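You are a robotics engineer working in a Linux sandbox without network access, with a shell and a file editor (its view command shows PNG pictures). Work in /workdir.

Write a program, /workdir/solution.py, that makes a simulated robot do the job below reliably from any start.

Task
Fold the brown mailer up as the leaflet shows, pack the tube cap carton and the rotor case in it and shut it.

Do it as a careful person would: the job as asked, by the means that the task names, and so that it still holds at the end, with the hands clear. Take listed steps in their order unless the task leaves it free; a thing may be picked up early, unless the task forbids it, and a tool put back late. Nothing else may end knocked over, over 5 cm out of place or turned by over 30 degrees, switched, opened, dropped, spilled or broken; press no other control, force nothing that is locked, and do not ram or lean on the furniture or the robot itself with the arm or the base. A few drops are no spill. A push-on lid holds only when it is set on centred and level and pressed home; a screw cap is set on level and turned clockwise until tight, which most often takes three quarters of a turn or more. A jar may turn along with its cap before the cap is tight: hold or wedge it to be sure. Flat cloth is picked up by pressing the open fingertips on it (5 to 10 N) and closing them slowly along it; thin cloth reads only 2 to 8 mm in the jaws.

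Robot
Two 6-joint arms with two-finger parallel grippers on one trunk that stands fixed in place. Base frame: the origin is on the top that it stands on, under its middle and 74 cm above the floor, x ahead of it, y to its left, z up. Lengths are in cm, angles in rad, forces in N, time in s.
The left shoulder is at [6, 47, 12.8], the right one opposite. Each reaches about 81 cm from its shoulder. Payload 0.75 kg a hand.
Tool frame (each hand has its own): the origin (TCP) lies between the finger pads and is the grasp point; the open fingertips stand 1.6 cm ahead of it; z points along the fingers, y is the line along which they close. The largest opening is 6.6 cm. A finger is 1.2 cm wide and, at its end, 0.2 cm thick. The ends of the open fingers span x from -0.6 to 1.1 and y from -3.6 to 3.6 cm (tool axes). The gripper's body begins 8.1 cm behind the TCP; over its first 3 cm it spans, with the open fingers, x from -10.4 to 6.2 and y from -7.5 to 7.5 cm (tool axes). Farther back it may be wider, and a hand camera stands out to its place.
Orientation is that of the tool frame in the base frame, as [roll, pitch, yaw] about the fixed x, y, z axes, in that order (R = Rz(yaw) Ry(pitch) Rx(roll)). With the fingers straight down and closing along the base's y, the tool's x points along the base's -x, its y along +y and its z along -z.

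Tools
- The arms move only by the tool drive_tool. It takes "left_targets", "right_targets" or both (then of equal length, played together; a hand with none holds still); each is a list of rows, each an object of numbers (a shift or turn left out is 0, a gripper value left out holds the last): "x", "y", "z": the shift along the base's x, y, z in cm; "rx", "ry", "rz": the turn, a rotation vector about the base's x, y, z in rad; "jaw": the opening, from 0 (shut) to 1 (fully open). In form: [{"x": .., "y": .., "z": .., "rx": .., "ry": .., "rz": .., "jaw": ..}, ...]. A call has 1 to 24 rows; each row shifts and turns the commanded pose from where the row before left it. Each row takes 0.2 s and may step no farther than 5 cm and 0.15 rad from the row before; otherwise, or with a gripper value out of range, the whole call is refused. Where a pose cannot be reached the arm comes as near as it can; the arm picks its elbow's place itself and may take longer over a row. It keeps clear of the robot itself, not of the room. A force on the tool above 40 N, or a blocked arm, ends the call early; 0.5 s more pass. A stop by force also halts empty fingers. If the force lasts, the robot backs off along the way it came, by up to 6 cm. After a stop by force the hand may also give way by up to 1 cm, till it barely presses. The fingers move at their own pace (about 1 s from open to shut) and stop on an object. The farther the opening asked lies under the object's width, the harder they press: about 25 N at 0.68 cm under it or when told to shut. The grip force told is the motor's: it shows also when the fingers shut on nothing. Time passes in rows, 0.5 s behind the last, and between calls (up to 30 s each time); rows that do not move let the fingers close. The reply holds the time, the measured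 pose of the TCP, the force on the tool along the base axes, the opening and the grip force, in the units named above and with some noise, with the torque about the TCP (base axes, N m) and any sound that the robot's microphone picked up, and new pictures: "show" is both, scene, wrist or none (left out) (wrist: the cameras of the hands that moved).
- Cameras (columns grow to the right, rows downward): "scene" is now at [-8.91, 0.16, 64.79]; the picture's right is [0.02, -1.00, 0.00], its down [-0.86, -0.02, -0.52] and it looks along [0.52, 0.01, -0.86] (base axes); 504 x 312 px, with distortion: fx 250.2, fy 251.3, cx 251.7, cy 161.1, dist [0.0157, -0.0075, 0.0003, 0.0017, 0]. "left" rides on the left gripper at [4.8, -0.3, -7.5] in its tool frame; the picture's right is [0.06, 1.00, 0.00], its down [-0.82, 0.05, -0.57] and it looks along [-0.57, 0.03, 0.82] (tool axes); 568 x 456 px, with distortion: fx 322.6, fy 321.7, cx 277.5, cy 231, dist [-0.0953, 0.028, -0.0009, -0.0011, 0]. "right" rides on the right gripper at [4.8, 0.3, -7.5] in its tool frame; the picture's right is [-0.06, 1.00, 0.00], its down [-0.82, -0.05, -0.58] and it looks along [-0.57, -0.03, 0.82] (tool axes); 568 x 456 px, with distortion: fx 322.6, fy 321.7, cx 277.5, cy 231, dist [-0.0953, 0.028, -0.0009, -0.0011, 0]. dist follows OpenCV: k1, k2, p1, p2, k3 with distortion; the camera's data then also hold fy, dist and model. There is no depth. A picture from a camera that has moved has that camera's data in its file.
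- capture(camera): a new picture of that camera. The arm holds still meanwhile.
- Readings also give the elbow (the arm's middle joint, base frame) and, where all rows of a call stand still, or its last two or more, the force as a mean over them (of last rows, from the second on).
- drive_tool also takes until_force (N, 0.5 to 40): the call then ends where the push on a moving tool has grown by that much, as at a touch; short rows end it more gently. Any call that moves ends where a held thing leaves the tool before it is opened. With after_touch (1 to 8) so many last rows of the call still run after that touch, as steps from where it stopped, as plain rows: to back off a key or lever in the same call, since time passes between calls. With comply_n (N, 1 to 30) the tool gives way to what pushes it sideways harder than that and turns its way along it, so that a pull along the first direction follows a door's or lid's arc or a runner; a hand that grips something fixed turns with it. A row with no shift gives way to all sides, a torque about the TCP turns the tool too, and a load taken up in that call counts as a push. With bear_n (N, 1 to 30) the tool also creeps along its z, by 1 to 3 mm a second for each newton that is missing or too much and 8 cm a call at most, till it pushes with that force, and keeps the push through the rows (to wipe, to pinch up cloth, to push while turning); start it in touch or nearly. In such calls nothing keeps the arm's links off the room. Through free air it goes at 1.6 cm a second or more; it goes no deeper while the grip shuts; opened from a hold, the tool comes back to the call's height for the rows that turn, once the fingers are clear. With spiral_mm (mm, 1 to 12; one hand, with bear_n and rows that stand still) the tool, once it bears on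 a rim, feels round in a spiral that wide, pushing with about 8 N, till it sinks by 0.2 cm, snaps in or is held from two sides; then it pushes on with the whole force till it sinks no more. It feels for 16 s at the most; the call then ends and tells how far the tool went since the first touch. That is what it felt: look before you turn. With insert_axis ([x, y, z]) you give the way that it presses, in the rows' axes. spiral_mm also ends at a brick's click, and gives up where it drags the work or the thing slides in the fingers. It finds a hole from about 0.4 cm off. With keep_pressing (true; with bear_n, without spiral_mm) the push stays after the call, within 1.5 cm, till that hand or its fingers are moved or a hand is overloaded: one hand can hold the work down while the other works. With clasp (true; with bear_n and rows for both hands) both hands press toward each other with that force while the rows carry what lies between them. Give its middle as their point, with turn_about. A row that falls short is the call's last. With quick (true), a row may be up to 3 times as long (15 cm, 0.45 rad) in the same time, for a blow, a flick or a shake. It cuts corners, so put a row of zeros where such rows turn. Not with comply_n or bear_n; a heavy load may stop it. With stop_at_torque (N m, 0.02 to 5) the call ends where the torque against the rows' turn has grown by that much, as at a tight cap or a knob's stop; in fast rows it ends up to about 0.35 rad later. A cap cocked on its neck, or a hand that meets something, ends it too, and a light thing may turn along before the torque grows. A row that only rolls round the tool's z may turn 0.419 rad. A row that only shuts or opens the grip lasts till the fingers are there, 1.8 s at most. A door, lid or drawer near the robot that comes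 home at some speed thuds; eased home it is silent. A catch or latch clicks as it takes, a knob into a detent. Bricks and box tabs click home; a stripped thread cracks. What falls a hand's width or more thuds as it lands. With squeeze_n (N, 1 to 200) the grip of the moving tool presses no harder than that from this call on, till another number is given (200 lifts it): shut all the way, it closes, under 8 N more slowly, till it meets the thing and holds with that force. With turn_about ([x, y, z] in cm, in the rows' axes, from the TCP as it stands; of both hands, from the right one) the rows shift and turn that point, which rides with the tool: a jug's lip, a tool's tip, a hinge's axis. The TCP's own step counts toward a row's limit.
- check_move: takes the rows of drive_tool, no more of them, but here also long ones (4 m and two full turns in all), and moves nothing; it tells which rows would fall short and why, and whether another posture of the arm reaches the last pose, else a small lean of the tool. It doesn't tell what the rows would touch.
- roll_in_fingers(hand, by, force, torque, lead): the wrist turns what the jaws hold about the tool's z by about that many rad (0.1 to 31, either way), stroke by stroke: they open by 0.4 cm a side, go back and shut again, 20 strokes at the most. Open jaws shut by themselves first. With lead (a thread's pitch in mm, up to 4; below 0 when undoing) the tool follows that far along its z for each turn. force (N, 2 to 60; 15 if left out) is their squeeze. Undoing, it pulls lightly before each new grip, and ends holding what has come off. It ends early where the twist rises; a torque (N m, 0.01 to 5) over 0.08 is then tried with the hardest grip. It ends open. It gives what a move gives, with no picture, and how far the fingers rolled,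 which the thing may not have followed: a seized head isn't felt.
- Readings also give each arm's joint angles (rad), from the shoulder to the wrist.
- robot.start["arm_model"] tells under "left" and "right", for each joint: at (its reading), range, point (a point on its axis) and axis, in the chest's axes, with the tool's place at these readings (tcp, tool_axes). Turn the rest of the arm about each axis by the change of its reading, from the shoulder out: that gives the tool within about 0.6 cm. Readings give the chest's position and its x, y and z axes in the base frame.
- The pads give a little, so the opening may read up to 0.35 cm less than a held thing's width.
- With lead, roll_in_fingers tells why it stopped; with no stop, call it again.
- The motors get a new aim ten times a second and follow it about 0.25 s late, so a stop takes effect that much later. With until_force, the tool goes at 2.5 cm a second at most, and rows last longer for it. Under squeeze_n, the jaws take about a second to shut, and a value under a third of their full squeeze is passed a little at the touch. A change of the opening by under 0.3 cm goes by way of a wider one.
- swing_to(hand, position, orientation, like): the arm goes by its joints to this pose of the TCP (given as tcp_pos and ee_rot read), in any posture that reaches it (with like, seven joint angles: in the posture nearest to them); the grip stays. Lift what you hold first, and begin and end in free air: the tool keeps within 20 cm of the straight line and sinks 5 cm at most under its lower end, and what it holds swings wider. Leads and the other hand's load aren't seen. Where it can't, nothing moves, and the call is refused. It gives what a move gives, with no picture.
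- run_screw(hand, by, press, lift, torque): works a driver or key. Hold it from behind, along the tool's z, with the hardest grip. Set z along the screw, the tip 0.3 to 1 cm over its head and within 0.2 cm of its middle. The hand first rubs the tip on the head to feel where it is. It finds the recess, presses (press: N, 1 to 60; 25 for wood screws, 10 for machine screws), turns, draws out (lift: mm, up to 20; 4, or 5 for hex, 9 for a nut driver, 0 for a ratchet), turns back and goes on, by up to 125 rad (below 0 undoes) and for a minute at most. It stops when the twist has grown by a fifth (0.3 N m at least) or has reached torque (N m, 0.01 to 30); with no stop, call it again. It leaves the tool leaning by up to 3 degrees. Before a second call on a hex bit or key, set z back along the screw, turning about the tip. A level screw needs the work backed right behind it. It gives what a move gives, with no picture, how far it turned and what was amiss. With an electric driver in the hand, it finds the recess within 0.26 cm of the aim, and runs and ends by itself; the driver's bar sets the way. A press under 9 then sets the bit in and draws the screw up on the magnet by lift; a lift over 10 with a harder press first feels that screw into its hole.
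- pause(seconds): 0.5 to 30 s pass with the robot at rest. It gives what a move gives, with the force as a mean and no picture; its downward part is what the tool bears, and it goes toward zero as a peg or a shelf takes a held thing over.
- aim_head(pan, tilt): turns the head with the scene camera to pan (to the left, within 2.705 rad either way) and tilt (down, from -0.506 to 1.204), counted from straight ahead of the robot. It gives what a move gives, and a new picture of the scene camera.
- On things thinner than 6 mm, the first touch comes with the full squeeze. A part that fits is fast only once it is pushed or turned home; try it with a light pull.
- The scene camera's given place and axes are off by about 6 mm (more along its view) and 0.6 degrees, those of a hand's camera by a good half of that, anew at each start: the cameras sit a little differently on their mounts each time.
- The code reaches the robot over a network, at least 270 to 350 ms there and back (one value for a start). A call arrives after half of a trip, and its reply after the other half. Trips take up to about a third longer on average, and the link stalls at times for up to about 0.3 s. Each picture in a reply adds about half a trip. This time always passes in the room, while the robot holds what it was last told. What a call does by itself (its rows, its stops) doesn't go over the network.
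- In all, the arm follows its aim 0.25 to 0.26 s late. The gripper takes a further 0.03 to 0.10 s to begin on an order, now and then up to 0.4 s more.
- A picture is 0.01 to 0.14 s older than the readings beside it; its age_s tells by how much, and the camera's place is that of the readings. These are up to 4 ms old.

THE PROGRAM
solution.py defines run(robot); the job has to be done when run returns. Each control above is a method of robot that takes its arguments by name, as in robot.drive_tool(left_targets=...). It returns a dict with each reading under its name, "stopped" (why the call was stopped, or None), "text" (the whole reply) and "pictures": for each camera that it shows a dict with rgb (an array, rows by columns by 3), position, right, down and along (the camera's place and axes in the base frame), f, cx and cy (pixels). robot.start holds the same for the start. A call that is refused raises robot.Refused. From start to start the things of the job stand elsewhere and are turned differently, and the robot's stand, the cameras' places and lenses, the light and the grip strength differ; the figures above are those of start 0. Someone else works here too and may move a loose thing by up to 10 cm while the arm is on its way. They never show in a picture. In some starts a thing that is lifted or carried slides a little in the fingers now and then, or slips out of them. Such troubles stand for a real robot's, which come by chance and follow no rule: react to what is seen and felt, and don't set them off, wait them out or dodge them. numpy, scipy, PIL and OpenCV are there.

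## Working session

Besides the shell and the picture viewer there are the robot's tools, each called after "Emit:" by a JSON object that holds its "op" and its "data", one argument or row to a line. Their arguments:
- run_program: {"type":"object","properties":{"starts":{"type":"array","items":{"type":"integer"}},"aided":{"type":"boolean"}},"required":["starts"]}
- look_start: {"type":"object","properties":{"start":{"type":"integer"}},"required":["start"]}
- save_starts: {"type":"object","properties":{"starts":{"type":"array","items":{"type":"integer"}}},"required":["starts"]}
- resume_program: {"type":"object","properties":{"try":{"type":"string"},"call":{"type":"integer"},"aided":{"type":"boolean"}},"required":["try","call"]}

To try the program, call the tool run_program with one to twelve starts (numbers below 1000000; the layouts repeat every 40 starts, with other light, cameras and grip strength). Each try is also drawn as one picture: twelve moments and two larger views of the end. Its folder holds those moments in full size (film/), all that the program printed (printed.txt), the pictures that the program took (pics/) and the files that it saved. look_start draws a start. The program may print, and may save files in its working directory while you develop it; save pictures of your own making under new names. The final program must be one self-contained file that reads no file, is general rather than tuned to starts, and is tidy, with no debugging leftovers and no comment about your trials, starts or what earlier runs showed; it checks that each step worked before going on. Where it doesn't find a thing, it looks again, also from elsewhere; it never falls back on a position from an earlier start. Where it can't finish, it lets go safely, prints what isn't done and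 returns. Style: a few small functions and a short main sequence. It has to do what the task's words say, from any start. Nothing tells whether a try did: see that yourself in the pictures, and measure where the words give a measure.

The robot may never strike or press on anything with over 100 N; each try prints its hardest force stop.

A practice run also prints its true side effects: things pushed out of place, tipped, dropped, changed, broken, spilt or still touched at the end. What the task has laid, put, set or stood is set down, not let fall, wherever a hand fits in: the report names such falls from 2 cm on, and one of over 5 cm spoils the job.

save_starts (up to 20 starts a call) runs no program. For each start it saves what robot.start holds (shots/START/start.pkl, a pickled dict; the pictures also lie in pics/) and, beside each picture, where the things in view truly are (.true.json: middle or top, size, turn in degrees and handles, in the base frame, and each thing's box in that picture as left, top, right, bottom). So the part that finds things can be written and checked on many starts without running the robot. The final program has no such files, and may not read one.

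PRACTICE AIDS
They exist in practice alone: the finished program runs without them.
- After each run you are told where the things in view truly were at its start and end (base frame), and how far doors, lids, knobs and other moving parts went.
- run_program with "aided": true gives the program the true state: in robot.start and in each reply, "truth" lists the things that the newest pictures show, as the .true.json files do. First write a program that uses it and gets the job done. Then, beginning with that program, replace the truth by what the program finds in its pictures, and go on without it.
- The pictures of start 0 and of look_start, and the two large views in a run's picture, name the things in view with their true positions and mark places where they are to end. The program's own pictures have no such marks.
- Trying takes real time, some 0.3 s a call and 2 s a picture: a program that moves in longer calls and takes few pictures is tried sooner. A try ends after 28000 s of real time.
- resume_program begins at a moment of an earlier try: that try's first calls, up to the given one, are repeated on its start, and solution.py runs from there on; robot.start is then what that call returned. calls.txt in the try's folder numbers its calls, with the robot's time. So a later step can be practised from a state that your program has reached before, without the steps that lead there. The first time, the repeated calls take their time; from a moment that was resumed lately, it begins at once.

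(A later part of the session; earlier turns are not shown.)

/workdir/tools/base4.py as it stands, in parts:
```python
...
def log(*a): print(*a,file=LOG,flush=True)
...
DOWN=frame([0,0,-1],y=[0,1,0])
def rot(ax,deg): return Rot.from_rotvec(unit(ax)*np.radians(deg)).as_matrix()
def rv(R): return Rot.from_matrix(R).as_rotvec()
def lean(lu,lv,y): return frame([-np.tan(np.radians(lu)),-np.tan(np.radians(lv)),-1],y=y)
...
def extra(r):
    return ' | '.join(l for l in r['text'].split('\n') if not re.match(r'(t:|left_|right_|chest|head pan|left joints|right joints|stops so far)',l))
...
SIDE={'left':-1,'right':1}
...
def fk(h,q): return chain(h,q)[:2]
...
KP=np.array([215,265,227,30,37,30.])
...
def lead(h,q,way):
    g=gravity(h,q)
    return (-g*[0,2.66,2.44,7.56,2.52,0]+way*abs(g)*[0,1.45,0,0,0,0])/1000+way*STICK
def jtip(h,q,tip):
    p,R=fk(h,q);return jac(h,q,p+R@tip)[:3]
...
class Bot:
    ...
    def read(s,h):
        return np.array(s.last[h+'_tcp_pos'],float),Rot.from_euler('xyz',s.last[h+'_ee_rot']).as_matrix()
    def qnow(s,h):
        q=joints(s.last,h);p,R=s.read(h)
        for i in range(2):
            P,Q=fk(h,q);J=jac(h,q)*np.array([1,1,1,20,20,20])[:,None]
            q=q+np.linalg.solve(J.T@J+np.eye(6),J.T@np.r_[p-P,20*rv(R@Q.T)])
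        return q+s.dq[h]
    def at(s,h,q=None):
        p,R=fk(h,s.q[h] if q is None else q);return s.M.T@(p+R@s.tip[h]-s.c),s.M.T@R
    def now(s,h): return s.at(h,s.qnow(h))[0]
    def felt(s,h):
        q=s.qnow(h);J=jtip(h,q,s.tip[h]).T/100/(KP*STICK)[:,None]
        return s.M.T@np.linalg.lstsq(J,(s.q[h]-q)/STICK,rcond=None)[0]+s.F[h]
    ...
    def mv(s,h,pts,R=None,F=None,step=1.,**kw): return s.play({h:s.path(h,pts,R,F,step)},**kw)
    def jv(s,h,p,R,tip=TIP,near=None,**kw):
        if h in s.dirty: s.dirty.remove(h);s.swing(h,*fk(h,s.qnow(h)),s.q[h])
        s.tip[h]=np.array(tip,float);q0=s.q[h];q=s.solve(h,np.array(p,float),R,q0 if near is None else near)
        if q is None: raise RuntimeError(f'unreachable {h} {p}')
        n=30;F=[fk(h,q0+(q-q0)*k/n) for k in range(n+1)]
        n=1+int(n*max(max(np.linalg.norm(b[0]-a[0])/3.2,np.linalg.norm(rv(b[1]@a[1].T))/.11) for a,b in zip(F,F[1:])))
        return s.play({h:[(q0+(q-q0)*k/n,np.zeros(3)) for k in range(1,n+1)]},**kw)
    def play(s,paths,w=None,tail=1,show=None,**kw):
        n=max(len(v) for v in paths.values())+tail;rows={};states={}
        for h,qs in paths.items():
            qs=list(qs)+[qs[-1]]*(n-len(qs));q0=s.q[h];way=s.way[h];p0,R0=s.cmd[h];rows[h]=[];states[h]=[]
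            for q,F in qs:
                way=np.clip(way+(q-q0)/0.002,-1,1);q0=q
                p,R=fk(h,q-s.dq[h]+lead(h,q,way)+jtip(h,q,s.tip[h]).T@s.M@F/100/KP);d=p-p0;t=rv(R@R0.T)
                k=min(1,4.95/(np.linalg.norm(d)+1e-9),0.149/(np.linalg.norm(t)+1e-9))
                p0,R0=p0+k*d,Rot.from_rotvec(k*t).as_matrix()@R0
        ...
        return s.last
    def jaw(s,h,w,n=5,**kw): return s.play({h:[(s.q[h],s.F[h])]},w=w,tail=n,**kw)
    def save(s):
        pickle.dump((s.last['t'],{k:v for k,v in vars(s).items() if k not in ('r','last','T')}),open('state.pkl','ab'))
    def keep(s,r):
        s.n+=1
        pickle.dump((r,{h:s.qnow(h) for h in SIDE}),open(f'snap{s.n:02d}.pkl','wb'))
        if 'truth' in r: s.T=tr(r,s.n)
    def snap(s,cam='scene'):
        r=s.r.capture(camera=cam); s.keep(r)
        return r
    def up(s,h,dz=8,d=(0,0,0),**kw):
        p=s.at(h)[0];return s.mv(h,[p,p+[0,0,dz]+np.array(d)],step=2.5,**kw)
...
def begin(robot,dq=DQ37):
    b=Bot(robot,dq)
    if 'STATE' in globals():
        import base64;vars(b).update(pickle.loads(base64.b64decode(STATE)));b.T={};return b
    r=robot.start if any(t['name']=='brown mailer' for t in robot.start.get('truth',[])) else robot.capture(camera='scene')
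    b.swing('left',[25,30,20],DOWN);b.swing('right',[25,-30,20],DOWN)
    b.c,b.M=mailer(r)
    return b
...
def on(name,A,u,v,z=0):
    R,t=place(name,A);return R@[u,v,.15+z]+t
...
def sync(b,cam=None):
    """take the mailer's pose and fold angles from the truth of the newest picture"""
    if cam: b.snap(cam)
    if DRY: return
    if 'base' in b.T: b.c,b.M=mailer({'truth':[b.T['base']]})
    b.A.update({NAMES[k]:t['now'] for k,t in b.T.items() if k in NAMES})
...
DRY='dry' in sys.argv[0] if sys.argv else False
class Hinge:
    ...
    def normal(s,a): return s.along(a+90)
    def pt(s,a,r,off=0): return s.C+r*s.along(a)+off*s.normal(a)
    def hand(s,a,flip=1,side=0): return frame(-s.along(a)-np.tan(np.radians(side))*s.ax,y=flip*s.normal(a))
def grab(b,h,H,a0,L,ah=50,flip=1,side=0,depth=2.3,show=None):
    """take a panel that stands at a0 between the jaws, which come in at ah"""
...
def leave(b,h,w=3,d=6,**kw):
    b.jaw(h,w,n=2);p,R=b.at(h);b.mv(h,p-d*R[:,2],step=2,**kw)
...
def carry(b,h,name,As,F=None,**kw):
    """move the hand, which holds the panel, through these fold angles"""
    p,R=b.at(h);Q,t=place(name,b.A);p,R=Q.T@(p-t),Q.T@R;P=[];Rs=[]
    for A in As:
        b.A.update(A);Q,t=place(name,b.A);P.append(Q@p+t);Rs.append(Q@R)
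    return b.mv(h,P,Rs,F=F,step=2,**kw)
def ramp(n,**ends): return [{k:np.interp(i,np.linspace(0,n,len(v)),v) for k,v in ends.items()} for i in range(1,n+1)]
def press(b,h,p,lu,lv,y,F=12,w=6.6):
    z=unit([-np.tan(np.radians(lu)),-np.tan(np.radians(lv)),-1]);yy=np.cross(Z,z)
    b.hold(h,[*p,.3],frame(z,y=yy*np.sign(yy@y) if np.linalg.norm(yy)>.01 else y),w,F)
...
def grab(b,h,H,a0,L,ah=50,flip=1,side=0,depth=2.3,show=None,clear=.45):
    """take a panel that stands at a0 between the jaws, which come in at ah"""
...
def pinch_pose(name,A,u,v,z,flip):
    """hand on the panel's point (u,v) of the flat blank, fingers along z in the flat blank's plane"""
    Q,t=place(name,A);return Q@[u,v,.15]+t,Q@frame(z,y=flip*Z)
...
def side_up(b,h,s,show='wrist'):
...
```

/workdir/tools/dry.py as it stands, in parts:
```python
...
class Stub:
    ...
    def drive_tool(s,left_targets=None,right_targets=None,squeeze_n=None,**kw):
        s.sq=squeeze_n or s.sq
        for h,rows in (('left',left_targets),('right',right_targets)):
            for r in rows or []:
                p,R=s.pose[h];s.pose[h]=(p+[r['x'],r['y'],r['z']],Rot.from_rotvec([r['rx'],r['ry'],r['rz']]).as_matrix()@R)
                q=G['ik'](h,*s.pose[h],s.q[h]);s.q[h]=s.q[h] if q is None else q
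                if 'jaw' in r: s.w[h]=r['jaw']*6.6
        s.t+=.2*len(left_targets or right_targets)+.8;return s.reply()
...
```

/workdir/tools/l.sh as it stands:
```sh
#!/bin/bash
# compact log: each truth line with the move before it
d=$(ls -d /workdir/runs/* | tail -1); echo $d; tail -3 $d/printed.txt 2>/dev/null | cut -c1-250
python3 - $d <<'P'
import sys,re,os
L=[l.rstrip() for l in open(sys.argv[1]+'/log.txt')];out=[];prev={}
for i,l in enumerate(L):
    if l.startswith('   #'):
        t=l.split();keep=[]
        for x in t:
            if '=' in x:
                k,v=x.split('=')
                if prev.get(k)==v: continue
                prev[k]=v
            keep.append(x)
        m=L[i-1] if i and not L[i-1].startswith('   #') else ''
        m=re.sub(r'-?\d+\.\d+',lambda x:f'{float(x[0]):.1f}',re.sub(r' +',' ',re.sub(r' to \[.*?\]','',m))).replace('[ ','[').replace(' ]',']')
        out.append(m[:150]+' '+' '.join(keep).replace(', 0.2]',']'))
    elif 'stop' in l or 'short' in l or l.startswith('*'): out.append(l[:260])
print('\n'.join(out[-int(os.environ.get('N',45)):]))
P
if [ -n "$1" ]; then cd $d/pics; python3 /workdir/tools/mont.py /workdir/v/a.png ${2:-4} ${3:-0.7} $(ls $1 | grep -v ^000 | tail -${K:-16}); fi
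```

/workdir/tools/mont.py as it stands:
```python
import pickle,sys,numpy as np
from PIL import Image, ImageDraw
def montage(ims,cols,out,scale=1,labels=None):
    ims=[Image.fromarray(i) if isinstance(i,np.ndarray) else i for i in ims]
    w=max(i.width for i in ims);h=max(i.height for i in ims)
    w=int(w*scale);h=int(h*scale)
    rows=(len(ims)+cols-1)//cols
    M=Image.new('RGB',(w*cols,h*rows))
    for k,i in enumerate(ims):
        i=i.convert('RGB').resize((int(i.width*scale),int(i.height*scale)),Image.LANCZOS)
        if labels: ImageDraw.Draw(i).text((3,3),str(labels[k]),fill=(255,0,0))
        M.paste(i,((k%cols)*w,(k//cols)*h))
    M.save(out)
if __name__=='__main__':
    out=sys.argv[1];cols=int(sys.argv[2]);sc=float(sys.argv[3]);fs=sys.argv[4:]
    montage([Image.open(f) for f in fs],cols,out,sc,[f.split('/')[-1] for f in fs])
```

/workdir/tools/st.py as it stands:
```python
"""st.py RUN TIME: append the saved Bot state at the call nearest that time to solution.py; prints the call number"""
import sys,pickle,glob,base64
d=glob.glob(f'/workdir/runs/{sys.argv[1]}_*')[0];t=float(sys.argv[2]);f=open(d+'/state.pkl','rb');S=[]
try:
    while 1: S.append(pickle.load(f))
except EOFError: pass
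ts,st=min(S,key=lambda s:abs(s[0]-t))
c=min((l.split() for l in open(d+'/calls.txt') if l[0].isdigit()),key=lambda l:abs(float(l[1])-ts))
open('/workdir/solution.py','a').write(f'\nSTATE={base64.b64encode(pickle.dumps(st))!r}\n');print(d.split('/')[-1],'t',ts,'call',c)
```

```bash
cd /workdir; cat runs/038_start37/log.txt | grep -v '#' | cut -c1-200; cat > /tmp/t.py <<'E'
import os;os.chdir('/tmp/dry')
exec(open('/workdir/tools/base4.py').read())
f=open('/workdir/runs/038_start37/state.pkl','rb');S=[]
try:
    while 1: S.append(pickle.load(f))
except EOFError: pass
for t,s in S:
    if 420<t<424:
        for h in SIDE:
            q=s['q'][h];p,R=fk(h,q);P,Q=fk(h,q+lead(h,q,np.zeros(6)));P0,Q0=fk(h,q-s['dq'][h]);print(t,h,'lead',s['M'].T@(P-p),rv(Q@R.T),'cmd-read',s['M'].T@(s['cmd'][h][0]-P0),s['way'][h])
E
python3 /tmp/t.py; python3 -c "
import pickle
r,_=pickle.load(open('/workdir/runs/038_start37/snap08.pkl','rb'));print(r['text'][:1500]);print(r.keys())"
```

```text
413 l to [-0.   20.93  9.19] err [ 0.02  0.11 -0.03] push [ 0.6 -1.9 -2. ] F 6 w 6.59 
414 l to [-0.   19.13  7.19] err [-0.06  0.08 -0.19] push [-0.6  0.8 -2.4] F 3 w 6.59 
417 l to [-0.    9.2   9.03] err [0.17 0.06 0.01] push [ 0.1 -0.8 -3.9] F 6 w 6.56 
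419 l to [0.   6.93 6.09] err [ 0.09 -0.01  0.15] push [-0.3 -0.3 -2.9] F 5 w 6.59 
421 l to [0.   6.57 3.66] err [-0.07 -0.02 -0.02] push [ 0.9  0.4 -5.4] F 7 w 4.86 
423 l to [-0.    6.87  2.55] err [-0.13 -0.18  0.2 ] push [0. 0. 0.] F 3 w 3.74 stopped in row 5 (left hand): the held thing left the tool; the commanded pose is now the measured one
425 l to [-0.    6.87  2.55] err [0.04 0.   0.39] push [  0.2  -1.5 -10.9] F 4 w 3.46 
427 l to [-0.    7.18  1.56] err [ 0.23 -0.16  0.98] push [  0.3  -2.6 -18.5] F 13 w 2.66 
429 l to [-0.   7.9  1.3] err [ 0.26 -0.63  1.1 ] push [  0.4  -0.6 -16.6] F 9 w 2.11 
* 
432 l to [-0.   7.9  1.1] err [ 0.47 -0.57  1.07] push [ -1.    3.8 -15.5] F 12 w 1.66 
* 
434 l to [-0.   7.9  1.1] err [ 0.24 -0.52  1.25] push [  0.1   0.3 -15.5] F 7 w 2.3 
436 l to [-0.   7.9  1.1] err [ 0.29 -0.4   1.26] push [ -0.2   0.3 -16.7] F 4 w 1.79 
* 
439 l to [-0.   7.9  1.1] err [ 0.27 -0.45  1.3 ] push [ -0.    0.5 -17.1] F 3 w 3.01 
441 l to [-0.   7.9  9.1] err [ 0.26 -0.25  1.03] push [  0.3  -0.6 -10.6] F 3 w 2.98 
445 l to [ 3. 28. 18.] err [-0.07 -0.07 -0.24] push [-1.2  1.3  1. ] F 5 w 2.98 
447 r to [ -0.25 -14.61  12.37] err [0.54 0.56 0.86] push [-0.6  1.4 -3.7] F 4 w 6.59 
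452 r to [  3. -28.  18.] err [0.65 0.75 0.91] push [-0.5  4.1  3.7] F 3 w 6.59 
421.3 left lead [ 0.22 -0.33  0.87] [-0.02 -0.01  0.  ] cmd-read [-0.16  0.19 -0.31] [ 0.36  1.    1.    1.   -1.   -1.  ]
421.3 right lead [0.21 0.37 0.77] [ 0.02 -0.01 -0.  ] cmd-read [-0.51 -0.61 -0.33] [ 1.   -1.    1.    0.24 -1.    1.  ]
423.2 left lead [ 0.23 -0.35  0.88] [-0.02 -0.01  0.  ] cmd-read [-0.  0. -0.] [0. 0. 0. 0. 0. 0.]
423.2 right lead [0.21 0.37 0.77] [ 0.02 -0.01 -0.  ] cmd-read [-0.51 -0.61 -0.33] [ 1.   -1.    1.    0.24 -1.    1.  ]
t: 423.2
left_tcp_pos: [24.79, 8.95, 4.71]
left_ee_rot: [-2.827, -0.021, 3.102]
left_contact_force: [1.1, -2.1, 1.3]
left_ft_torque: [0.12, 0.05, -0.07]
left_grip_width: 3.74
left_gripper_force: 0.6
left_joint angles: [1.025, 0.229, 0.0, 1.943, 0.283, 0.738, 0.799]
left_elbow: [12.5, 36.21, 40.7]
right_tcp_pos: [23.93, -10.25, 2.58]
right_ee_rot: [3.099, 0.542, -1.688]
right_contact_force: [1.0, 0.7, 1.0]
right_ft_torque: [-0.01, -0.03, 0.06]
right_grip_width: 6.59
right_gripper_force: 0.1
right_joint angles: [0.984, 0.171, 0.0, 2.206, 0.778, 0.394, -1.154]
right_elbow: [12.1, -37.77, 41.3]
left joints allow a turn about the tool's z of: [3.84, -2.269]
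chest position: [0.01, 0.0, 12.8]
chest axes: [[1.0, 0.0, 0.0], [0.0, 1.0, 0.0], [0.0, 0.0, 1.0]]
head pan, tilt: [0.056, 0.949]
stopped in row 5 (left hand): the held thing left the tool; the commanded pose is now the measured one
dict_keys(['stopped', 'text', 't', 'left_tcp_pos', 'left_ee_rot', 'left_contact_force', 'left_ft_torque', 'left_grip_width', 'left_gripper_force', 'left_joint angles', 'left_elbow', 'right_tcp_pos', 'right_ee_rot', 'right_contact_force', 'right_ft_torque', 'right_grip_width', 'right_gripper_force', 'right_joint angles', 'right_elbow', "left joints allow a turn about the tool's z of", 'chest position', 'chest axes', 'head pan, tilt', 'stopped in row 5 (left hand)', 'truth', 'pictures'])
```

```bash
cd /workdir
cut -c1-150 runs/029_start37/log.txt | head -40; tail -12 runs/029_start37/solution.py; grep -n "def clamp" -A16 runs/029_start37/solution.py | tail -18
```

```text
   #1 [22.7, 2.4, 0.2] y95 t0  
6 l to [ 2.5 14.2  5.3] err [0.03 0.19 0.05] push [ 0.3 -1.4 -4.7] F 2 w 6.59 
8 l to [ 2.5 14.2  1.3] err [0.05 0.1  0.11] push [ 0.4 -2.1 -3.4] F 3 w 6.59 
9 l to [ 2.5 14.2  0.3] err [-0.2   0.35  0.09] push [  0.7  -3.4 -11.7] F 24 w 6.59 
10 l to [ 2.3  14.55  0.39] err [-0.07  0.2  -0.08] push [ -0.3  -0.9 -13.1] F 10 w 6.5 
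17 l to [ 2.3  14.55  0.39] err [-0.17  0.45 -0.09] push [  0.3  -2.5 -16. ] F 10 w 5.38 
21 l to [ 2.13 15.61  0.35] err [-0.04 -0.19  0.06] push [  0.4   2.3 -12.6] F 29 w 5.38 
   #2 [22.7, 2.8, 0.2] y96 t0  innerL=46
23 l to [ 2.13 15.61  0.35] err [-0.03 -0.18  0.08] push [ 0.3  0.7 -4.3] F 12 w 5.31 
25 l to [ 2.13 14.55  3.41] err [-0.   -0.13 -0.05] push [-0.2  0.9 -0.7] F 4 w 6.59 
27 l to [ 2.13 14.55  8.41] err [ 0.01 -0.05 -0.15] push [-0.4  0.7  0.4] F 4 w 6.59 
   #3 [22.7, 2.8, 0.2] y96 t0  innerL=21
30 l to [-16.3   6.8   5.3] err [0.2  0.04 0.09] push [-1.9 -2.7 -2.4] F 6 w 5.6 
31 l to [-16.3   6.8   1.3] err [ 0.01  0.09 -0.02] push [-0.4 -1.1 -1. ] F 2 w 5.6 
33 l to [-16.3   6.8   0.3] err [0.11 0.15 0.31] push [ -2.7  -3.9 -11. ] F 23 w 5.63 
34 l to [-16.19   6.95   0.61] err [ 0.03  0.12 -0.04] push [-0.   1.1 -8. ] F 6 w 5.6 
41 l to [-16.19   6.95   0.61] err [ 0.07  0.35 -0.03] push [-1.  -2.3 -8.3] F 8 w 4.42 
45 l to [-16.11   7.9    0.58] err [ 0.03 -0.2   0.21] push [ 0.  -1.1 -9.4] F 32 w 4.32 
   #4 [22.7, 2.6, 0.2] y95 t0  innerL=21 wingL=42
46 l to [-16.11   7.9    0.58] err [ 0.03 -0.21  0.24] push [-0.5  0.2 -3.1] F 14 w 4.32 
48 l to [-15.48   7.02   3.62] err [ 0.08  0.   -0.08] push [-0.1 -0.7  1.1] F 4 w 6.59 
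50 l to [-15.48   7.02   8.62] err [ 0.09 -0.11  0.01] push [-0.3 -0.1  0.3] F 4 w 6.59 
   #5 [22.7, 2.6, 0.2] y95 t0  innerL=21 wingL=18
53 l to [ 0. 28. 18.] err [ 0.09 -0.1  -0.07] push [-0.6  0.4  3.2] F 3 w 6.59 
55 r to [  2.5 -14.2   5.3] err [0.09 0.03 0.19] push [ 0.9  1.2 -2.7] F 5 w 6.59 
57 r to [  2.5 -14.2   1.3] err [0.02 0.05 0.06] push [0.6 0.8 0.4] F 4 w 6.59 
58 r to [  2.5 -14.2   0.3] err [-0.22 -0.25  0.  ] push [ 1.3  2.2 -7.8] F 19 w 6.59 
60 r to [  2.28 -14.45   0.3 ] err [-0.09 -0.11 -0.09] push [ -0.1   0.7 -11.3] F 11 w 6.53 
66 r to [  2.28 -14.45   0.3 ] err [-0.19 -0.19 -0.09] push [  0.    1.  -11.8] F 13 w 6.08 
70 r to [  2.08 -14.9    0.29] err [-0.01  0.1  -0.14] push [ 0.3  0.3 -9.7] F 26 w 5.76 
   #6 [22.7, 2.4, 0.2] y94 t0  innerR=48 topR=2 innerL=21
72 r to [  2.08 -14.9    0.29] err [-0.04  0.12 -0.28] push [0. 0. 0.] F 1 w 4.48 stopped in row 3 (right hand): the held thing left the tool; the com
   #7 [22.7, 2.6, 0.2] y94 t0  innerR=21 innerL=21
    clamp(b,h,np.array([11,-3.,0]),U,42,show='wrist');sync(b)
    if DRY: b.A['front']=20
    H=Hinge([5.16,-3,.15],U)
    a0=b.A['front'];b.A['front']=50
    grab(b,h,H,a0,5.84,50,side=20,show='wrist')
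    b.A['front']=135;A=np.linspace(50,135,16)[1:]
    b.mv(h,[H.pt(a,3.5) for a in A],[H.hand(a,1,np.interp(a,[50,100],[20,20])) for a in A],F=-6*Z,step=2,show='wrist')
    p=H.pt(135,3.5);A=np.linspace(135,90,8)[1:];W=[2.3*cs(135-a)[1]+1.1 for a in A]
    b.mv(h,[p+H.normal(a)*(w/2-.15) for a,w in zip(A,W)],[H.hand(a,1,20) for a in A],w=[.3]+W,F=-5*Z,step=2,show='wrist')
    b.tip[h]=np.array([0,-W[-1]/2,1.6]);b.A['front']=175
    b.mv(h,[H.pt(a,3.5,-.15) for a in (145,155,165,175)],F=[-f*Z for f in (6,8,10,14)],show='wrist')
    b.A['front']=100;b.mv(h,[H.pt(a,3.5,-.15) for a in (165,150,135,120,105,90)],w=[W[-1],6],show='wrist');b.up(h,8,show='both')
--
263:def clamp(b,h,e,n,amax=40,N=18,P=20,flip=1,w=6.6,show=None,gap=.3,side=0):
264-    """e: edge point, n: outward normal. inner finger presses, outer finger lifts the edge"""
265-    ax=np.cross(n,Z);R0=frame(-Z-ax*np.tan(np.radians(side)),y=-n*flip);tip=np.array([0,flip*w/2,1.6])
266-    Rk=lambda a:rot(ax,a)@R0
267-    p=e-n*(w-gap)+.3*Z
268-    b.jv(h,p+5*Z,Rk(-4),tip,w=w)
269-    b.mv(h,p+Z,step=2,tail=0);b.mv(h,p,F=-6*Z,step=.4);p=b.now(h)
270-    b.mv(h,p,Rk(-3),F=-P*Z,tail=0)
271-    b.jaw(h,0,squeeze_n=N)
272-    w1=b.last[h+'_grip_width'];b.tip[h]=np.array([0,flip*w1/2,1.6]);p=b.at(h)[0]*Z+b.now(h)*[1,1,0]
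273-    A=np.linspace(0,amax,14)
274-    b.mv(h,[p]*len(A),[Rk(k) for k in A],F=-P*Z,show=show)
275-    b.mv(h,p,F=-3*Z,tail=0)
276-    b.mv(h,[p+.5*Z,p-1.5*b.at(h)[1][:,2]+2*Z],w=[w1,w1+.4,6.6],squeeze_n=200);b.up(h,5,show=show)
277-def run(robot):
278-    b=begin(robot);sync(b,'scene')
279-    clamp(b,'left',np.array([2.5,20.5,0]),V,45,N=12,P=13,flip=-1,show='wrist');sync(b);b.A['innerL']=20
```

```bash
cd /workdir; python3 - <<'E'
s=open('tools/base4.py').read()
a=s.index("    def play(s,paths");b=s.index("    def jaw(s,h,w")
s=s[:a]+'''    def play(s,paths,w=None,tail=1,show=None,again=2,**kw):
        n=max(len(v) for v in paths.values())+tail;rows={};states={};full={};ws={}
        for h,qs in paths.items():
            qs=full[h]=list(qs)+[qs[-1]]*(n-len(qs));q0=s.q[h];way=s.way[h];p0,R0=s.cmd[h];rows[h]=[];states[h]=[]
            for q,F in qs:
                way=np.clip(way+(q-q0)/0.002,-1,1);q0=q
                p,R=fk(h,q-s.dq[h]+lead(h,q,way)+jtip(h,q,s.tip[h]).T@s.M@F/100/KP);d=p-p0;t=rv(R@R0.T)
                k=min(1,4.95/(np.linalg.norm(d)+1e-9),0.149/(np.linalg.norm(t)+1e-9))
                p0,R0=p0+k*d,Rot.from_rotvec(k*t).as_matrix()@R0
                rows[h].append(dict(zip(('x','y','z','rx','ry','rz'),map(float,k*np.r_[d,t]))));states[h].append((q,F,way,(p0,R0)))
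            if w is not None and h==next(iter(paths)):
                ws=np.interp(np.arange(n),np.linspace(0,max(n-tail-1,1),np.size(w)),np.ravel(w));s.w[h]=ws[-1]
                for r,x in zip(rows[h],ws): r['jaw']=float(np.clip(x/6.6,0,1))
        msg='';done=0
        for i in range(0,n,24):
            if show and i+24>=n: kw['show']=show
            s.last=s.r.drive_tool(**{h+'_targets':rows[h][i:i+24] for h in rows},**kw)
            msg+=extra(s.last)
            if s.last['stopped'] or 'short' in msg:
                done=i+int(re.search(r'row (\\d+)',msg)[1])
                for h in SIDE:
                    q=s.qnow(h);s.dirty.add(h);s.cmd[h]=fk(h,q-s.dq[h]+lead(h,q,np.zeros(6)))
                    if h in paths: s.q[h]=q;s.way[h]=np.zeros(6);s.F[h]=np.zeros(3)
                break
            for h in paths: s.q[h],s.F[h],s.way[h],s.cmd[h]=states[h][min(i+24,n)-1]
        for h in paths:
            p=s.at(h,paths[h][-1][0])[0]
            log(f"{s.last['t']:.0f} {h[0]} to",p,'err',s.now(h)-p,'push',s.felt(h).round(1),'F',round(np.linalg.norm(s.last[h+'_contact_force'])),'w',s.last[h+'_grip_width'],msg[:200])
        if s.last.get('pictures'): s.keep(s.last)
        s.save()
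        if s.last['stopped'] and 'left the tool' in s.last['stopped'] and again:
            kw.pop('show',None);k=min(max(done-1,0),n-2);rest={h:P[k:] for h,P in full.items()}
            rest.update({h:[(s.q[h],s.F[h])] for h in SIDE if h not in paths})
            return s.play(rest,w=None if w is None else ws[k:],tail=1,show=show,again=again-1,**kw)
        if s.last['stopped'] or 'short' in msg: s.snap();raise SystemExit
        return s.last
'''+s[b:]
s+='''def side_up(b,h,s,show='wrist',u=1.5,over=.55,top=85):
    k='L' if s>0 else 'R';O=Hinge([0,8.33*s,.15],s*V)
    def fold(n,F,**e):
        As=ramp(n,**{a+k:v for a,v in e.items()});carry(b,h,'inner'+k,As,F=[F*O.normal(A['outer'+k]) for A in As],show=show)
    a0=b.A['inner'+k];b.A.update({'inner'+k:46,'top'+k:0,'outer'+k:0})
    r=grab(b,h,Hinge([u,14.92*s,.15],s*V),a0,5.58,46,flip=-s,side=10*s)
    fold(12,2,outer=(0,45,90),inner=(46,20,5))
    b.jaw(h,1.0,n=2);b.A['inner'+k]=0
    p=on('top'+k,b.A,u,s*(14.92-over));R=O.hand(90,-s,10*s)
    b.mv(h,p-s*.3*V,R,F=-s*2*V,step=.7);b.mv(h,p,w=0,tail=3,show=show)
    fold(6,-2,outer=(90,65),top=(0,top/2));fold(6,-4,outer=(65,40),top=(top/2,top))
    fold(6,0,outer=(40,45),top=(top,.58*(top-14)))
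    leave(b,h,w=3,d=8,show=show)
'''
open('tools/base4.py','w').write(s)
E
cat tools/base4.py - > solution.py <<'E'
def run(robot):
    b=begin(robot);sync(b,'scene')
    if DRY: b.A.update(front=70,back=75,lid=-26,flap=-20,wingL=8,innerL=20,innerR=20,fearL=76,fearR=76,bearL=75,bearR=75);b.c=np.array([24.6,1.8,0]);b.M=rot(Z,-3)
    press(b,'right',(0,-11.5),0,-30,-U)
    side_up(b,'left',1,'wrist')
E
python3 tools/dry.py shots/37/start.pkl
```

```text
14 grab:308 l [ 1.5 18.5  1.2] {f:innerL: -0.1}
16 grab:310 l [ 1.5 18.7  1.1] {f:innerL: 0.2}
18 grab:311 l [ 1.5 17.5  2.8] {f:innerL: -0.1}
22 carry:295 l [ 1.5  8.  10.4] {f:innerL: -0.1}
25 side_up:372 l [1.5 8.  6.2] {f:outerL: 0.1, f:topL: 0.1, f:innerL: 0.0}
27 side_up:372 l [1.5 8.3 6.2] {f:outerL: -0.1, f:topL: -0.1, f:innerL: -0.1}
29 carry:295 l [ 1.5 10.8  5.6] {f:outerL: -0.1, f:topL: -0.1, f:innerL: -0.1}
31 carry:295 l [ 1.5 12.8  4.1] {f:outerL: -0.1, f:topL: -0.1, f:innerL: -0.1}
35 carry:295 l [ 1.5 12.5  4.5] {f:outerL: -0.1, f:topL: -0.1, f:innerL: -0.1}
```

Emit:
{"op": "resume_program", "data": {
  "try": "036_start37",
  "call": 142,
  "aided": true
}}

```text
start 37: the program ran to its end; ended at 417 s after 20 calls; force stops 0; side effects: mailer left side is still touched; picture: runs/039_start37/film.png
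truly, at the start (base frame, cm): brown mailer middle [22.7, 2.4, 0.2], turned 95.0 degrees; tube cap carton middle [18.8, 30.3, 0.9], turned 23.0 degrees; brown mailer inside top [22.3, 2.3, 0.3], turned 95.0 degrees; rotor case middle [18.2, -29.6, 0.9], turned 30.0 degrees; brown mailer left wall top middle [24.0, -12.2, 0.2], turned to -0.0 degrees (shut 90.0, open 0.0); brown mailer left outer wall middle [23.7, -8.9, 0.2], turned to -0.0 degrees (shut 90.0, open 0.0); brown mailer left inner wall middle [24.3, -15.3, 0.2], turned to -0.0 degrees (shut 90.0, open 0.0); brown mailer left front ear middle [31.6, -7.1, 0.2], turned to -0.0 degrees (shut 90.0, open 0.0); brown mailer left back ear middle [15.7, -8.6, 0.2], turned to 0.0 degrees (shut 90.0, open 0.0); brown mailer front wall middle [30.7, 3.1, 0.2], turned to 0.0 degrees (shut 90.0, open 0.0); brown mailer right front ear middle [29.7, 13.3, 0.2], turned to -0.0 degrees (shut 90.0, open 0.0); brown mailer back wall middle [14.6, 1.6, 0.2], turned to -0.0 degrees (shut 90.0, open 0.0); brown mailer right outer wall middle [21.7, 13.6, 0.2], turned to -0.0 degrees (shut 90.0, open 0.0); brown mailer right wall top middle [21.4, 16.9, 0.2], turned to -0.0 degrees (shut 90.0, open 0.0); brown mailer right inner wall middle [21.1, 20.1, 0.2], turned to -0.0 degrees (shut 90.0, open 0.0); brown mailer left lid wing middle [7.6, -8.4, 0.2], turned to 0.0 degrees (shut 90.0, open 0.0)
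truly, at the end (base frame, cm): brown mailer middle [24.8, 1.4, 0.2], turned 86.0 degrees; tube cap carton middle [18.8, 30.3, 0.9], turned 23.0 degrees; brown mailer inside top [24.4, 1.5, 0.3], turned 86.0 degrees; rotor case middle [18.2, -29.6, 0.9], turned 30.0 degrees; brown mailer left outer wall middle [24.0, -9.8, 0.2], turned to -0.0 degrees (shut 90.0, open 0.0); brown mailer left wall top middle [23.7, -13.1, 0.2], turned to 0.7 degrees (shut 90.0, open 0.0); brown mailer left back ear middle [20.3, -6.8, 3.5], turned to 74.8 degrees (shut 90.0, open 0.0); brown mailer left front ear middle [28.3, -7.4, 3.6], turned to 77.0 degrees (shut 90.0, open 0.0); brown mailer left inner wall middle [23.5, -16.1, 1.2], turned to 20.1 degrees (shut 90.0, open 0.0); brown mailer right inner wall middle [25.9, 15.7, 5.7], turned to 20.9 degrees (shut 90.0, open 0.0); brown mailer right front ear middle [29.6, 9.6, 3.6], turned to 76.9 degrees (shut 90.0, open 0.0); brown mailer right wall top middle [25.9, 15.4, 2.6], turned to 45.3 degrees (shut 90.0, open 0.0); brown mailer left lid wing middle [13.8, -7.1, 9.5], turned to 1.2 degrees (shut 90.0, open 0.0); brown mailer right back ear middle [21.6, 10.3, 3.5], turned to 75.0 degrees (shut 90.0, open 0.0); brown mailer back wall middle [18.8, 1.9, 3.0], turned to 72.4 degrees (shut 90.0, open 0.0); brown mailer right outer wall middle [25.7, 12.5, 1.2], turned to 20.8 degrees (shut 90.0, open 0.0)
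truly, parts that move: brown mailer left wall top turns from 90 (shut) to 0 (open) degrees: -0 at the start, -0 to 0.7 on the way, 0.7 at the end; brown mailer left outer wall turns from 90 (shut) to 0 (open) degrees: -0 at the start, -0.1 to 0.7 on the way, -0 at the end; brown mailer left inner wall turns from 90 (shut) to 0 (open) degrees: -0 at the start, -0 to 20.1 on the way, 20.1 at the end; brown mailer left front ear turns from 90 (shut) to 0 (open) degrees: -0 at the start, -0 to 77.1 on the way, 77 at the end; brown mailer left back ear turns from 90 (shut) to 0 (open) degrees: 0 at the start, 0 to 74.9 on the way, 74.8 at the end; brown mailer front wall turns from 90 (shut) to 0 (open) degrees: 0 at the start, 0 to 69.3 on the way, 68.1 at the end; brown mailer right front ear turns from 90 (shut) to 0 (open) degrees: -0 at the start, -0 to 88.8 on the way, 76.9 at the end; brown mailer back wall turns from 90 (shut) to 0 (open) degrees: -0 at the start, -0 to 75.2 on the way, 72.4 at the end
```

```bash
cd /workdir; tools/l.sh '*left.png' 3 0.7
```

```text
/workdir/runs/039_start37
 #1 [24.6, 1.8] y87 t0 bearR=75 fearR=77 innerR=20 bearL=74 fearL=77 innerL=20 wingL=8
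* depth 1.932167408806542
399 l err [0.1 -0.1 0.0] push [-1.3 -0.1 -1.7] F 8 w 0.3 #2 [24.7, 1.6] y86 t0 bearL=89 fearL=89 innerL=11 outerL=89 topL=-2
405 l err [0.1 0.3 1.8] push [-1.8 -3.7 -23.3] F 20 w 1.6 #3 [24.8, 1.5] y86 t0 front=68 bearL=75 fearL=77 innerL=4 outerL=52 topL=72
407 l err [0.7 1.1 0.0] push [-1.2 -3.3 0.2] F 12 w 0.3 #4 [25.1, 1.4] y85 t0 innerL=18 outerL=14 topL=84
409 l err [-0.4 -0.5 -0.0] push [-0.5 8. -7.3] F 4 w 0.2 #5 [24.5, 1.6] y87 t0 innerL=44 topL=77
413 l err [0.3 1.1 0.1] push [-2.2 -5.1 -10.3] F 10 w 0.3 #6 [24.8, 1.4] y86 t0 innerL=16 topL=80
417 l err [-0.0 -0.1 0.1] push [-0.2 0. 0.7] F 4 w 3.0 #7 [24.8, 1.4] y86 t0 back=72 innerL=21 outerL=21 topL=45
```

View /workdir/v/a.png

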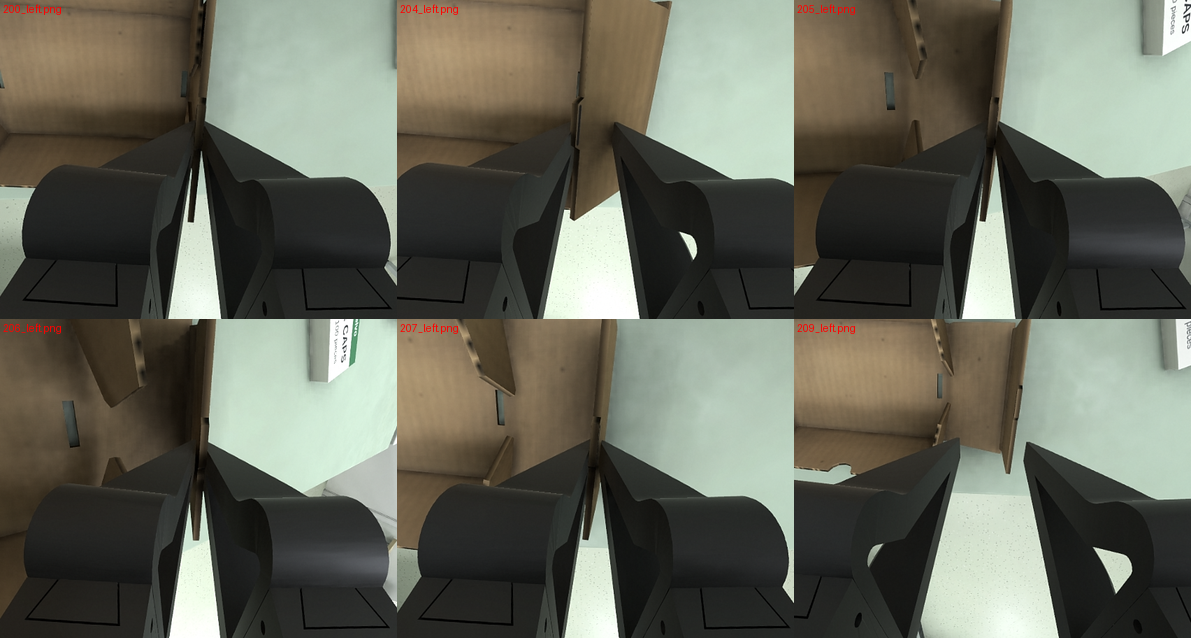

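```bash
cd /workdir; grep -v '#' runs/039_start37/log.txt | tail -12 | cut -c1-200
```

```text
393 l to [ 1.5  18.65  1.11] err [-0.18 -0.02 -0.04] push [-0.   2.1  1.5] F 3 w 1.18 
396 l to [ 1.5  17.45  2.77] err [-0.08  0.16 -0.01] push [ 0.5 -2.9 -3.3] F 3 w 0.26 
* depth 1.932167408806542
399 l to [ 1.5   8.01 10.37] err [ 0.1  -0.13  0.03] push [-1.3 -0.1 -1.7] F 8 w 0.26 
401 l to [ 1.5   8.01 10.37] err [ 0.1  -0.16  0.03] push [-1.2 -0.  -1.6] F 6 w 0.93 
403 l to [1.5  8.03 6.19] err [ 0.03 -0.73  3.  ] push [ -0.8  -4.4 -29.2] F 33 w 1.6 
405 l to [1.5  8.33 6.19] err [0.13 0.34 1.8 ] push [ -1.8  -3.7 -23.3] F 20 w 1.6 
407 l to [ 1.5  10.78  5.63] err [0.66 1.12 0.01] push [-1.2 -3.3  0.2] F 12 w 0.26 
409 l to [ 1.5  12.77  4.06] err [-0.37 -0.5  -0.01] push [-0.5  8.  -7.3] F 4 w 0.19 
413 l to [ 1.5  12.51  4.46] err [0.31 1.08 0.14] push [ -2.2  -5.1 -10.3] F 10 w 0.29 
415 l to [ 1.5  12.51  4.46] err [-0.02  0.19  0.2 ] push [-1.7 -0.1 -5.3] F 1 w 3.01 
417 l to [ 2.89 13.04 12.32] err [-0.01 -0.05  0.06] push [-0.2  0.   0.7] F 4 w 3.01 
```

```bash
cd /workdir; cat >> tools/base4.py <<'E'
def roll_over(b,h,s,W,show='wrist'):
    k='L' if s>0 else 'R'
    def pose(o,t,i,r,ln,w):
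        A={'outer'+k:o,'top'+k:t,'inner'+k:i};R=lean(0,ln*s,V)
        p=on('inner'+k,A,0,s*(14.92+r),-.15);b.A.update(A)
        return p+R[:,1]*s*(w/2+(.2 if o+t+i<160 else 0)),R
    p,R=pose(*W[0]);b.jv(h,p+s*2*V+4*Z,R,w=W[0][5]);b.mv(h,p+s*1.2*V)
    for seg in zip(W,W[1:]):
        S=np.linspace(*seg,7)[1:];P=[pose(*x) for x in S]
        b.mv(h,[x[0] for x in P],[x[1] for x in P],w=[seg[0][5],seg[1][5]],step=2,show=show)
E
cat tools/base4.py - > solution.py <<'E'
def run(robot):
    b=begin(robot);h='left';s=1;k='L'
    b.A.update(outerL=21,topL=45,innerL=21);b.c=np.array([24.8,1.4,0])
    p,R=pinch_pose('innerL',b.A,1.5,18.5,[-.17,-1,0],-1)
    b.jv(h,p-4*R[:,2],R,w=3);b.mv(h,p);b.jaw(h,0)
    carry(b,h,'innerL',ramp(12,outerL=(21,91),topL=(45,18),innerL=(21,10)),show='both')
    carry(b,h,'innerL',ramp(8,outerL=(91,46),topL=(18,43),innerL=(10,21)))
    leave(b,h,w=3,d=4,show='wrist')
    roll_over(b,h,1,[(46,43,21,4,25,6),(85,60,25,4,20,5.6),(90,90,25,4,20,5),(90,90,55,4,15,3.6),(90,90,80,4,5,2)])
    b.mv(h,[0,8,2],lean(0,0,V),w=[2,0],tail=3,show='wrist');log('*',extra(b.last)[:200])
    b.jaw(h,3,show='wrist');b.up(h,8,show='wrist')
    b.jv('left',[3,28,18],DOWN);b.up('right',12,d=[0,-3,0]);b.jv('right',[3,-28,18],DOWN,show='scene')
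E
python3 tools/st.py 039 417;python3 tools/dry.py shots/37/start.pkl
```

```text
039_start37 t 416.8 call ['162', '416.8', 's', 'drive_tool']
5 run:390 l [ 1.5 14.3  6.5] {f:innerL: -0.1}
9 carry:295 l [1.5 6.3 9.8] {hand: -0.0, f:innerL: -0.1}
11 carry:295 l [ 1.5 11.2  8.4] {hand: 0.5, f:innerL: -0.1}
21 roll_over:385 l [-0.   7.   6.3] {f:innerL: -0.0}
23 roll_over:385 l [-0.   6.3  3.6] {f:outerL: 0.2, f:innerL: -0.0}
26 roll_over:385 l [-0.   7.   2.4] {f:outerL: 0.1, f:innerL: -0.0}
28 roll_over:385 l [-0.   7.8  2. ] {f:outerL: 0.2, f:innerL: -0.0}
29 run:395 l [-0.  8.  2.] {f:outerL: -0.1, f:topL: -0.1, f:innerL: -0.1}
31 run:396 l [-0.  8.  2.] {f:innerL: 0.3}
33 run:396 l [-0.  8. 10.] {f:innerL: 0.3}
```

Emit:
{"op": "resume_program", "data": {
  "try": "039_start37",
  "call": 162,
  "aided": true
}}

```text
start 37: the program ran to its end; ended at 469 s after 22 calls; force stops 0; side effects: none; picture: runs/040_start37/film.png
truly, at the start (base frame, cm): brown mailer middle [22.7, 2.4, 0.2], turned 95.0 degrees; tube cap carton middle [18.8, 30.3, 0.9], turned 23.0 degrees; brown mailer inside top [22.3, 2.3, 0.3], turned 95.0 degrees; rotor case middle [18.2, -29.6, 0.9], turned 30.0 degrees; brown mailer left wall top middle [24.0, -12.2, 0.2], turned to -0.0 degrees (shut 90.0, open 0.0); brown mailer left outer wall middle [23.7, -8.9, 0.2], turned to -0.0 degrees (shut 90.0, open 0.0); brown mailer left inner wall middle [24.3, -15.3, 0.2], turned to -0.0 degrees (shut 90.0, open 0.0); brown mailer left front ear middle [31.6, -7.1, 0.2], turned to -0.0 degrees (shut 90.0, open 0.0); brown mailer left back ear middle [15.7, -8.6, 0.2], turned to 0.0 degrees (shut 90.0, open 0.0); brown mailer front wall middle [30.7, 3.1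, 0.2], turned to 0.0 degrees (shut 90.0, open 0.0); brown mailer right front ear middle [29.7, 13.3, 0.2], turned to -0.0 degrees (shut 90.0, open 0.0); brown mailer back wall middle [14.6, 1.6, 0.2], turned to -0.0 degrees (shut 90.0, open 0.0); brown mailer right outer wall middle [21.7, 13.6, 0.2], turned to -0.0 degrees (shut 90.0, open 0.0); brown mailer right wall top middle [21.4, 16.9, 0.2], turned to -0.0 degrees (shut 90.0, open 0.0); brown mailer right inner wall middle [21.1, 20.1, 0.2], turned to -0.0 degrees (shut 90.0, open 0.0); brown mailer left lid wing middle [7.6, -8.4, 0.2], turned to 0.0 degrees (shut 90.0, open 0.0)
truly, at the end (base frame, cm): brown mailer middle [24.7, 1.5, 0.2], turned 86.0 degrees; tube cap carton middle [18.8, 30.3, 0.9], turned 23.0 degrees; brown mailer inside top [24.3, 1.6, 0.3], turned 86.0 degrees; rotor case middle [18.2, -29.6, 0.9], turned 30.0 degrees; brown mailer left inner wall middle [23.6, -16.0, 1.2], turned to 20.1 degrees (shut 90.0, open 0.0); brown mailer right wall top middle [25.5, 13.6, 5.0], turned to 45.3 degrees (shut 90.0, open 0.0); brown mailer right inner wall middle [25.3, 10.9, 6.4], turned to 62.8 degrees (shut 90.0, open 0.0); brown mailer left wall top middle [23.8, -13.0, 0.2], turned to 0.7 degrees (shut 90.0, open 0.0); brown mailer right lid wing middle [15.1, 11.5, 9.6], turned to 8.4 degrees (shut 90.0, open 0.0); brown mailer right outer wall middle [25.4, 11.7, 2.4], turned to 50.3 degrees (shut 90.0, open 0.0); brown mailer right front ear middle [29.5, 9.7, 3.6], turned to 77.1 degrees (shut 90.0, open 0.0); brown mailer left front ear middle [28.3, -7.2, 3.6], turned to 76.9 degrees (shut 90.0, open 0.0); brown mailer left lid wing middle [13.7, -7.1, 9.4], turned to 1.1 degrees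 (shut 90.0, open 0.0); brown mailer right back ear middle [21.3, 10.3, 3.5], turned to 75.2 degrees (shut 90.0, open 0.0); brown mailer left outer wall middle [24.0, -9.8, 0.2], turned to -0.0 degrees (shut 90.0, open 0.0); brown mailer left back ear middle [20.2, -6.8, 3.5], turned to 74.8 degrees (shut 90.0, open 0.0)
truly, parts that move: brown mailer left wall top turns from 90 (shut) to 0 (open) degrees: -0 at the start, -0 to 0.7 on the way, 0.7 at the end; brown mailer left outer wall turns from 90 (shut) to 0 (open) degrees: -0 at the start, -0.1 to 0.7 on the way, -0 at the end; brown mailer left inner wall turns from 90 (shut) to 0 (open) degrees: -0 at the start, -0 to 20.1 on the way, 20.1 at the end; brown mailer left front ear turns from 90 (shut) to 0 (open) degrees: -0 at the start, -0 to 77.1 on the way, 76.9 at the end; brown mailer left back ear turns from 90 (shut) to 0 (open) degrees: 0 at the start, 0 to 74.9 on the way, 74.8 at the end; brown mailer front wall turns from 90 (shut) to 0 (open) degrees: 0 at the start, 0 to 69.3 on the way, 67.3 at the end; brown mailer right front ear turns from 90 (shut) to 0 (open) degrees: -0 at the start, -0 to 90.3 on the way, 77.1 at the end; brown mailer back wall turns from 90 (shut) to 0 (open) degrees: -0 at the start, -0 to 75.2 on the way, 71.8 at the end
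```

```bash
cd /workdir; tools/l.sh '*left.png' 4 0.55
```

```text
/workdir/runs/040_start37
426 l err [-0.2 -0.0 0.0] push [-0. 0.9 -1.8] F 12 w 0.2 #8 [24.8, 1.4] y86 t0 front=68 bearR=75 fearR=77 innerR=20 bearL=91 fearL=90 innerL=6 wingL=8 outerL=90 topL=23
432 l err [0.1 0.1 -0.0] push [-1. 1.7 -1.3] F 7 w 3.0 #9 [24.8, 1.4] y86 t0 bearL=75 fearL=77 innerL=19 outerL=45 topL=46
440 l err [0.1 -0.0 0.0] push [0.1 -0.3 -0.4] F 6 w 5.6 #10 [24.8, 1.4] y86 t0 back=71 bearL=85 fearL=84 innerL=26 outerL=79 topL=65
443 l err [0.1 -0.0 0.0] push [-0.3 -0.2 -0.8] F 4 w 5.1 #11 [24.8, 1.4] y86 t0 front=67 bearL=90 fearL=88 innerL=52 outerL=87 topL=66
446 l to [-0.    6.96  2.39] err [-0.05 -0.12  0.07] push [0. 0. 0.] F 4 w 3.78 stopped in row 7 (left hand): the held thing left the tool; the commanded pose is now the measured one
446 l err [-0.1 -0.1 0.1] push [0. 0. 0.] F 4 w 3.8 stopped in row 7 (left hand): the held thing left the tool; the commanded pose is now the measured #12 [24.8, 1.5] y86 t0 bearL=89 fearL=89 innerL=84 outerL=88 topL=58
447 r err [-0.1 -0.5 0.] push [-0.1 7.9 -17.5] F 11 w 6.6 #13 [24.8, 1.5] y86 t0 innerL=87 topL=57
450 l err [-0.1 -0.3 0.4] push [0.2 0.7 -4.6] F 7 w 2.2 #14 [24.8, 1.5] y86 t0 innerL=108 outerL=89 topL=50
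452 l err [-0.1 -0.4 0.6] push [0.7 -0.3 -5.9] F 7 w 1.9 #15 [24.8, 1.5] y86 t0 back=72 innerL=114 outerL=90 topL=49
*
455 l err [-0.1 -0.6 0.6] push [1.1 0.4 -4.6] F 4 w 3.0 #16 [24.8, 1.5] y86 t0 innerL=107 outerL=89 topL=47
457 l err [-0.1 0.0 0.2] push [-0.5 0.4 -3.6] F 4 w 2.9 #17 [24.7, 1.5] y86 t0 bearL=75 fearL=77 innerL=63 outerL=50 topL=45
469 r err [0.1 0.1 0.0] push [-0. 0.5 2.6] F 4 w 6.6 #18 [24.7, 1.5] y86 t0
```

```bash
cd /workdir
cat >> tools/base4.py <<'E'
def roll_over(b,h,s,W,show='wrist',u=0):
    k='L' if s>0 else 'R'
    def pose(o,t,i,r,ln):
        A={'outer'+k:o,'top'+k:t,'inner'+k:i};R=lean(0,ln*s,V);y=R[:,1]*s
        p=on('inner'+k,A,u,s*(14.92+r),-.15);b.A.update(A);O=Hinge([0,8.33*s,.15],s*V)
        w=min(6.6,(O.pt(o,0,-.15)-p)@O.normal(o)/(y@O.normal(o))) if o>60 else 6.6
        return p+y*w/2,R,w
    p,R,w=pose(*W[0]);b.jv(h,p+s*2*V+4*Z,R,w=w);b.mv(h,p+s*1.2*V)
    for seg in zip(W,W[1:]):
        S=np.linspace(*seg,7)[1:];P=[pose(*x) for x in S]
        b.mv(h,[x[0] for x in P],[x[1] for x in P],w=[x[2] for x in P],step=2,show=show)
E
cat tools/base4.py - > solution.py <<'E'
def run(robot):
    b=begin(robot);h='left';s=1;k='L'
    roll_over(b,h,1,[(46,43,21,4,25),(88,55,22,4,20),(93,72,30,4,20),(93,75,60,4,15),(93,75,85,4,10),(91,75,100,4,0)])
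    b.mv(h,[0,8,2.2],lean(0,0,V),w=[b.w[h],0],F=-3*Z,tail=3,show='wrist');log('*',extra(b.last)[:200])
    b.jaw(h,3,show='wrist');b.up(h,8,show='wrist')
    b.jv('left',[3,28,18],DOWN);b.up('right',12,d=[0,-3,0]);b.jv('right',[3,-28,18],DOWN,show='scene')
E
python3 tools/st.py 040 432;python3 tools/dry.py shots/37/start.pkl
```

```text
040_start37 t 432.5 call ['169', '432.5', 's', 'drive_tool']
7 roll_over:396 l [0.  6.4 6.8] {f:outerL: -0.0, f:topL: 0.0, f:innerL: -0.0}
10 roll_over:396 l [-0.   5.9  4.4] {f:outerL: -0.0, f:topL: 0.1, f:innerL: -0.0}
12 roll_over:396 l [-0.   6.5  2.8] {f:outerL: -0.1, f:innerL: -0.1}
14 roll_over:396 l [0.  7.2 2.2] {f:outerL: -0.0, f:innerL: -0.0}
16 roll_over:396 l [-0.   7.8  2.2] {f:outerL: 0.0, f:topL: 0.1, f:innerL: -0.0}
18 run:400 l [0.  8.  2.2] {f:outerL: -0.1, f:topL: -0.1, f:innerL: -0.1}
```

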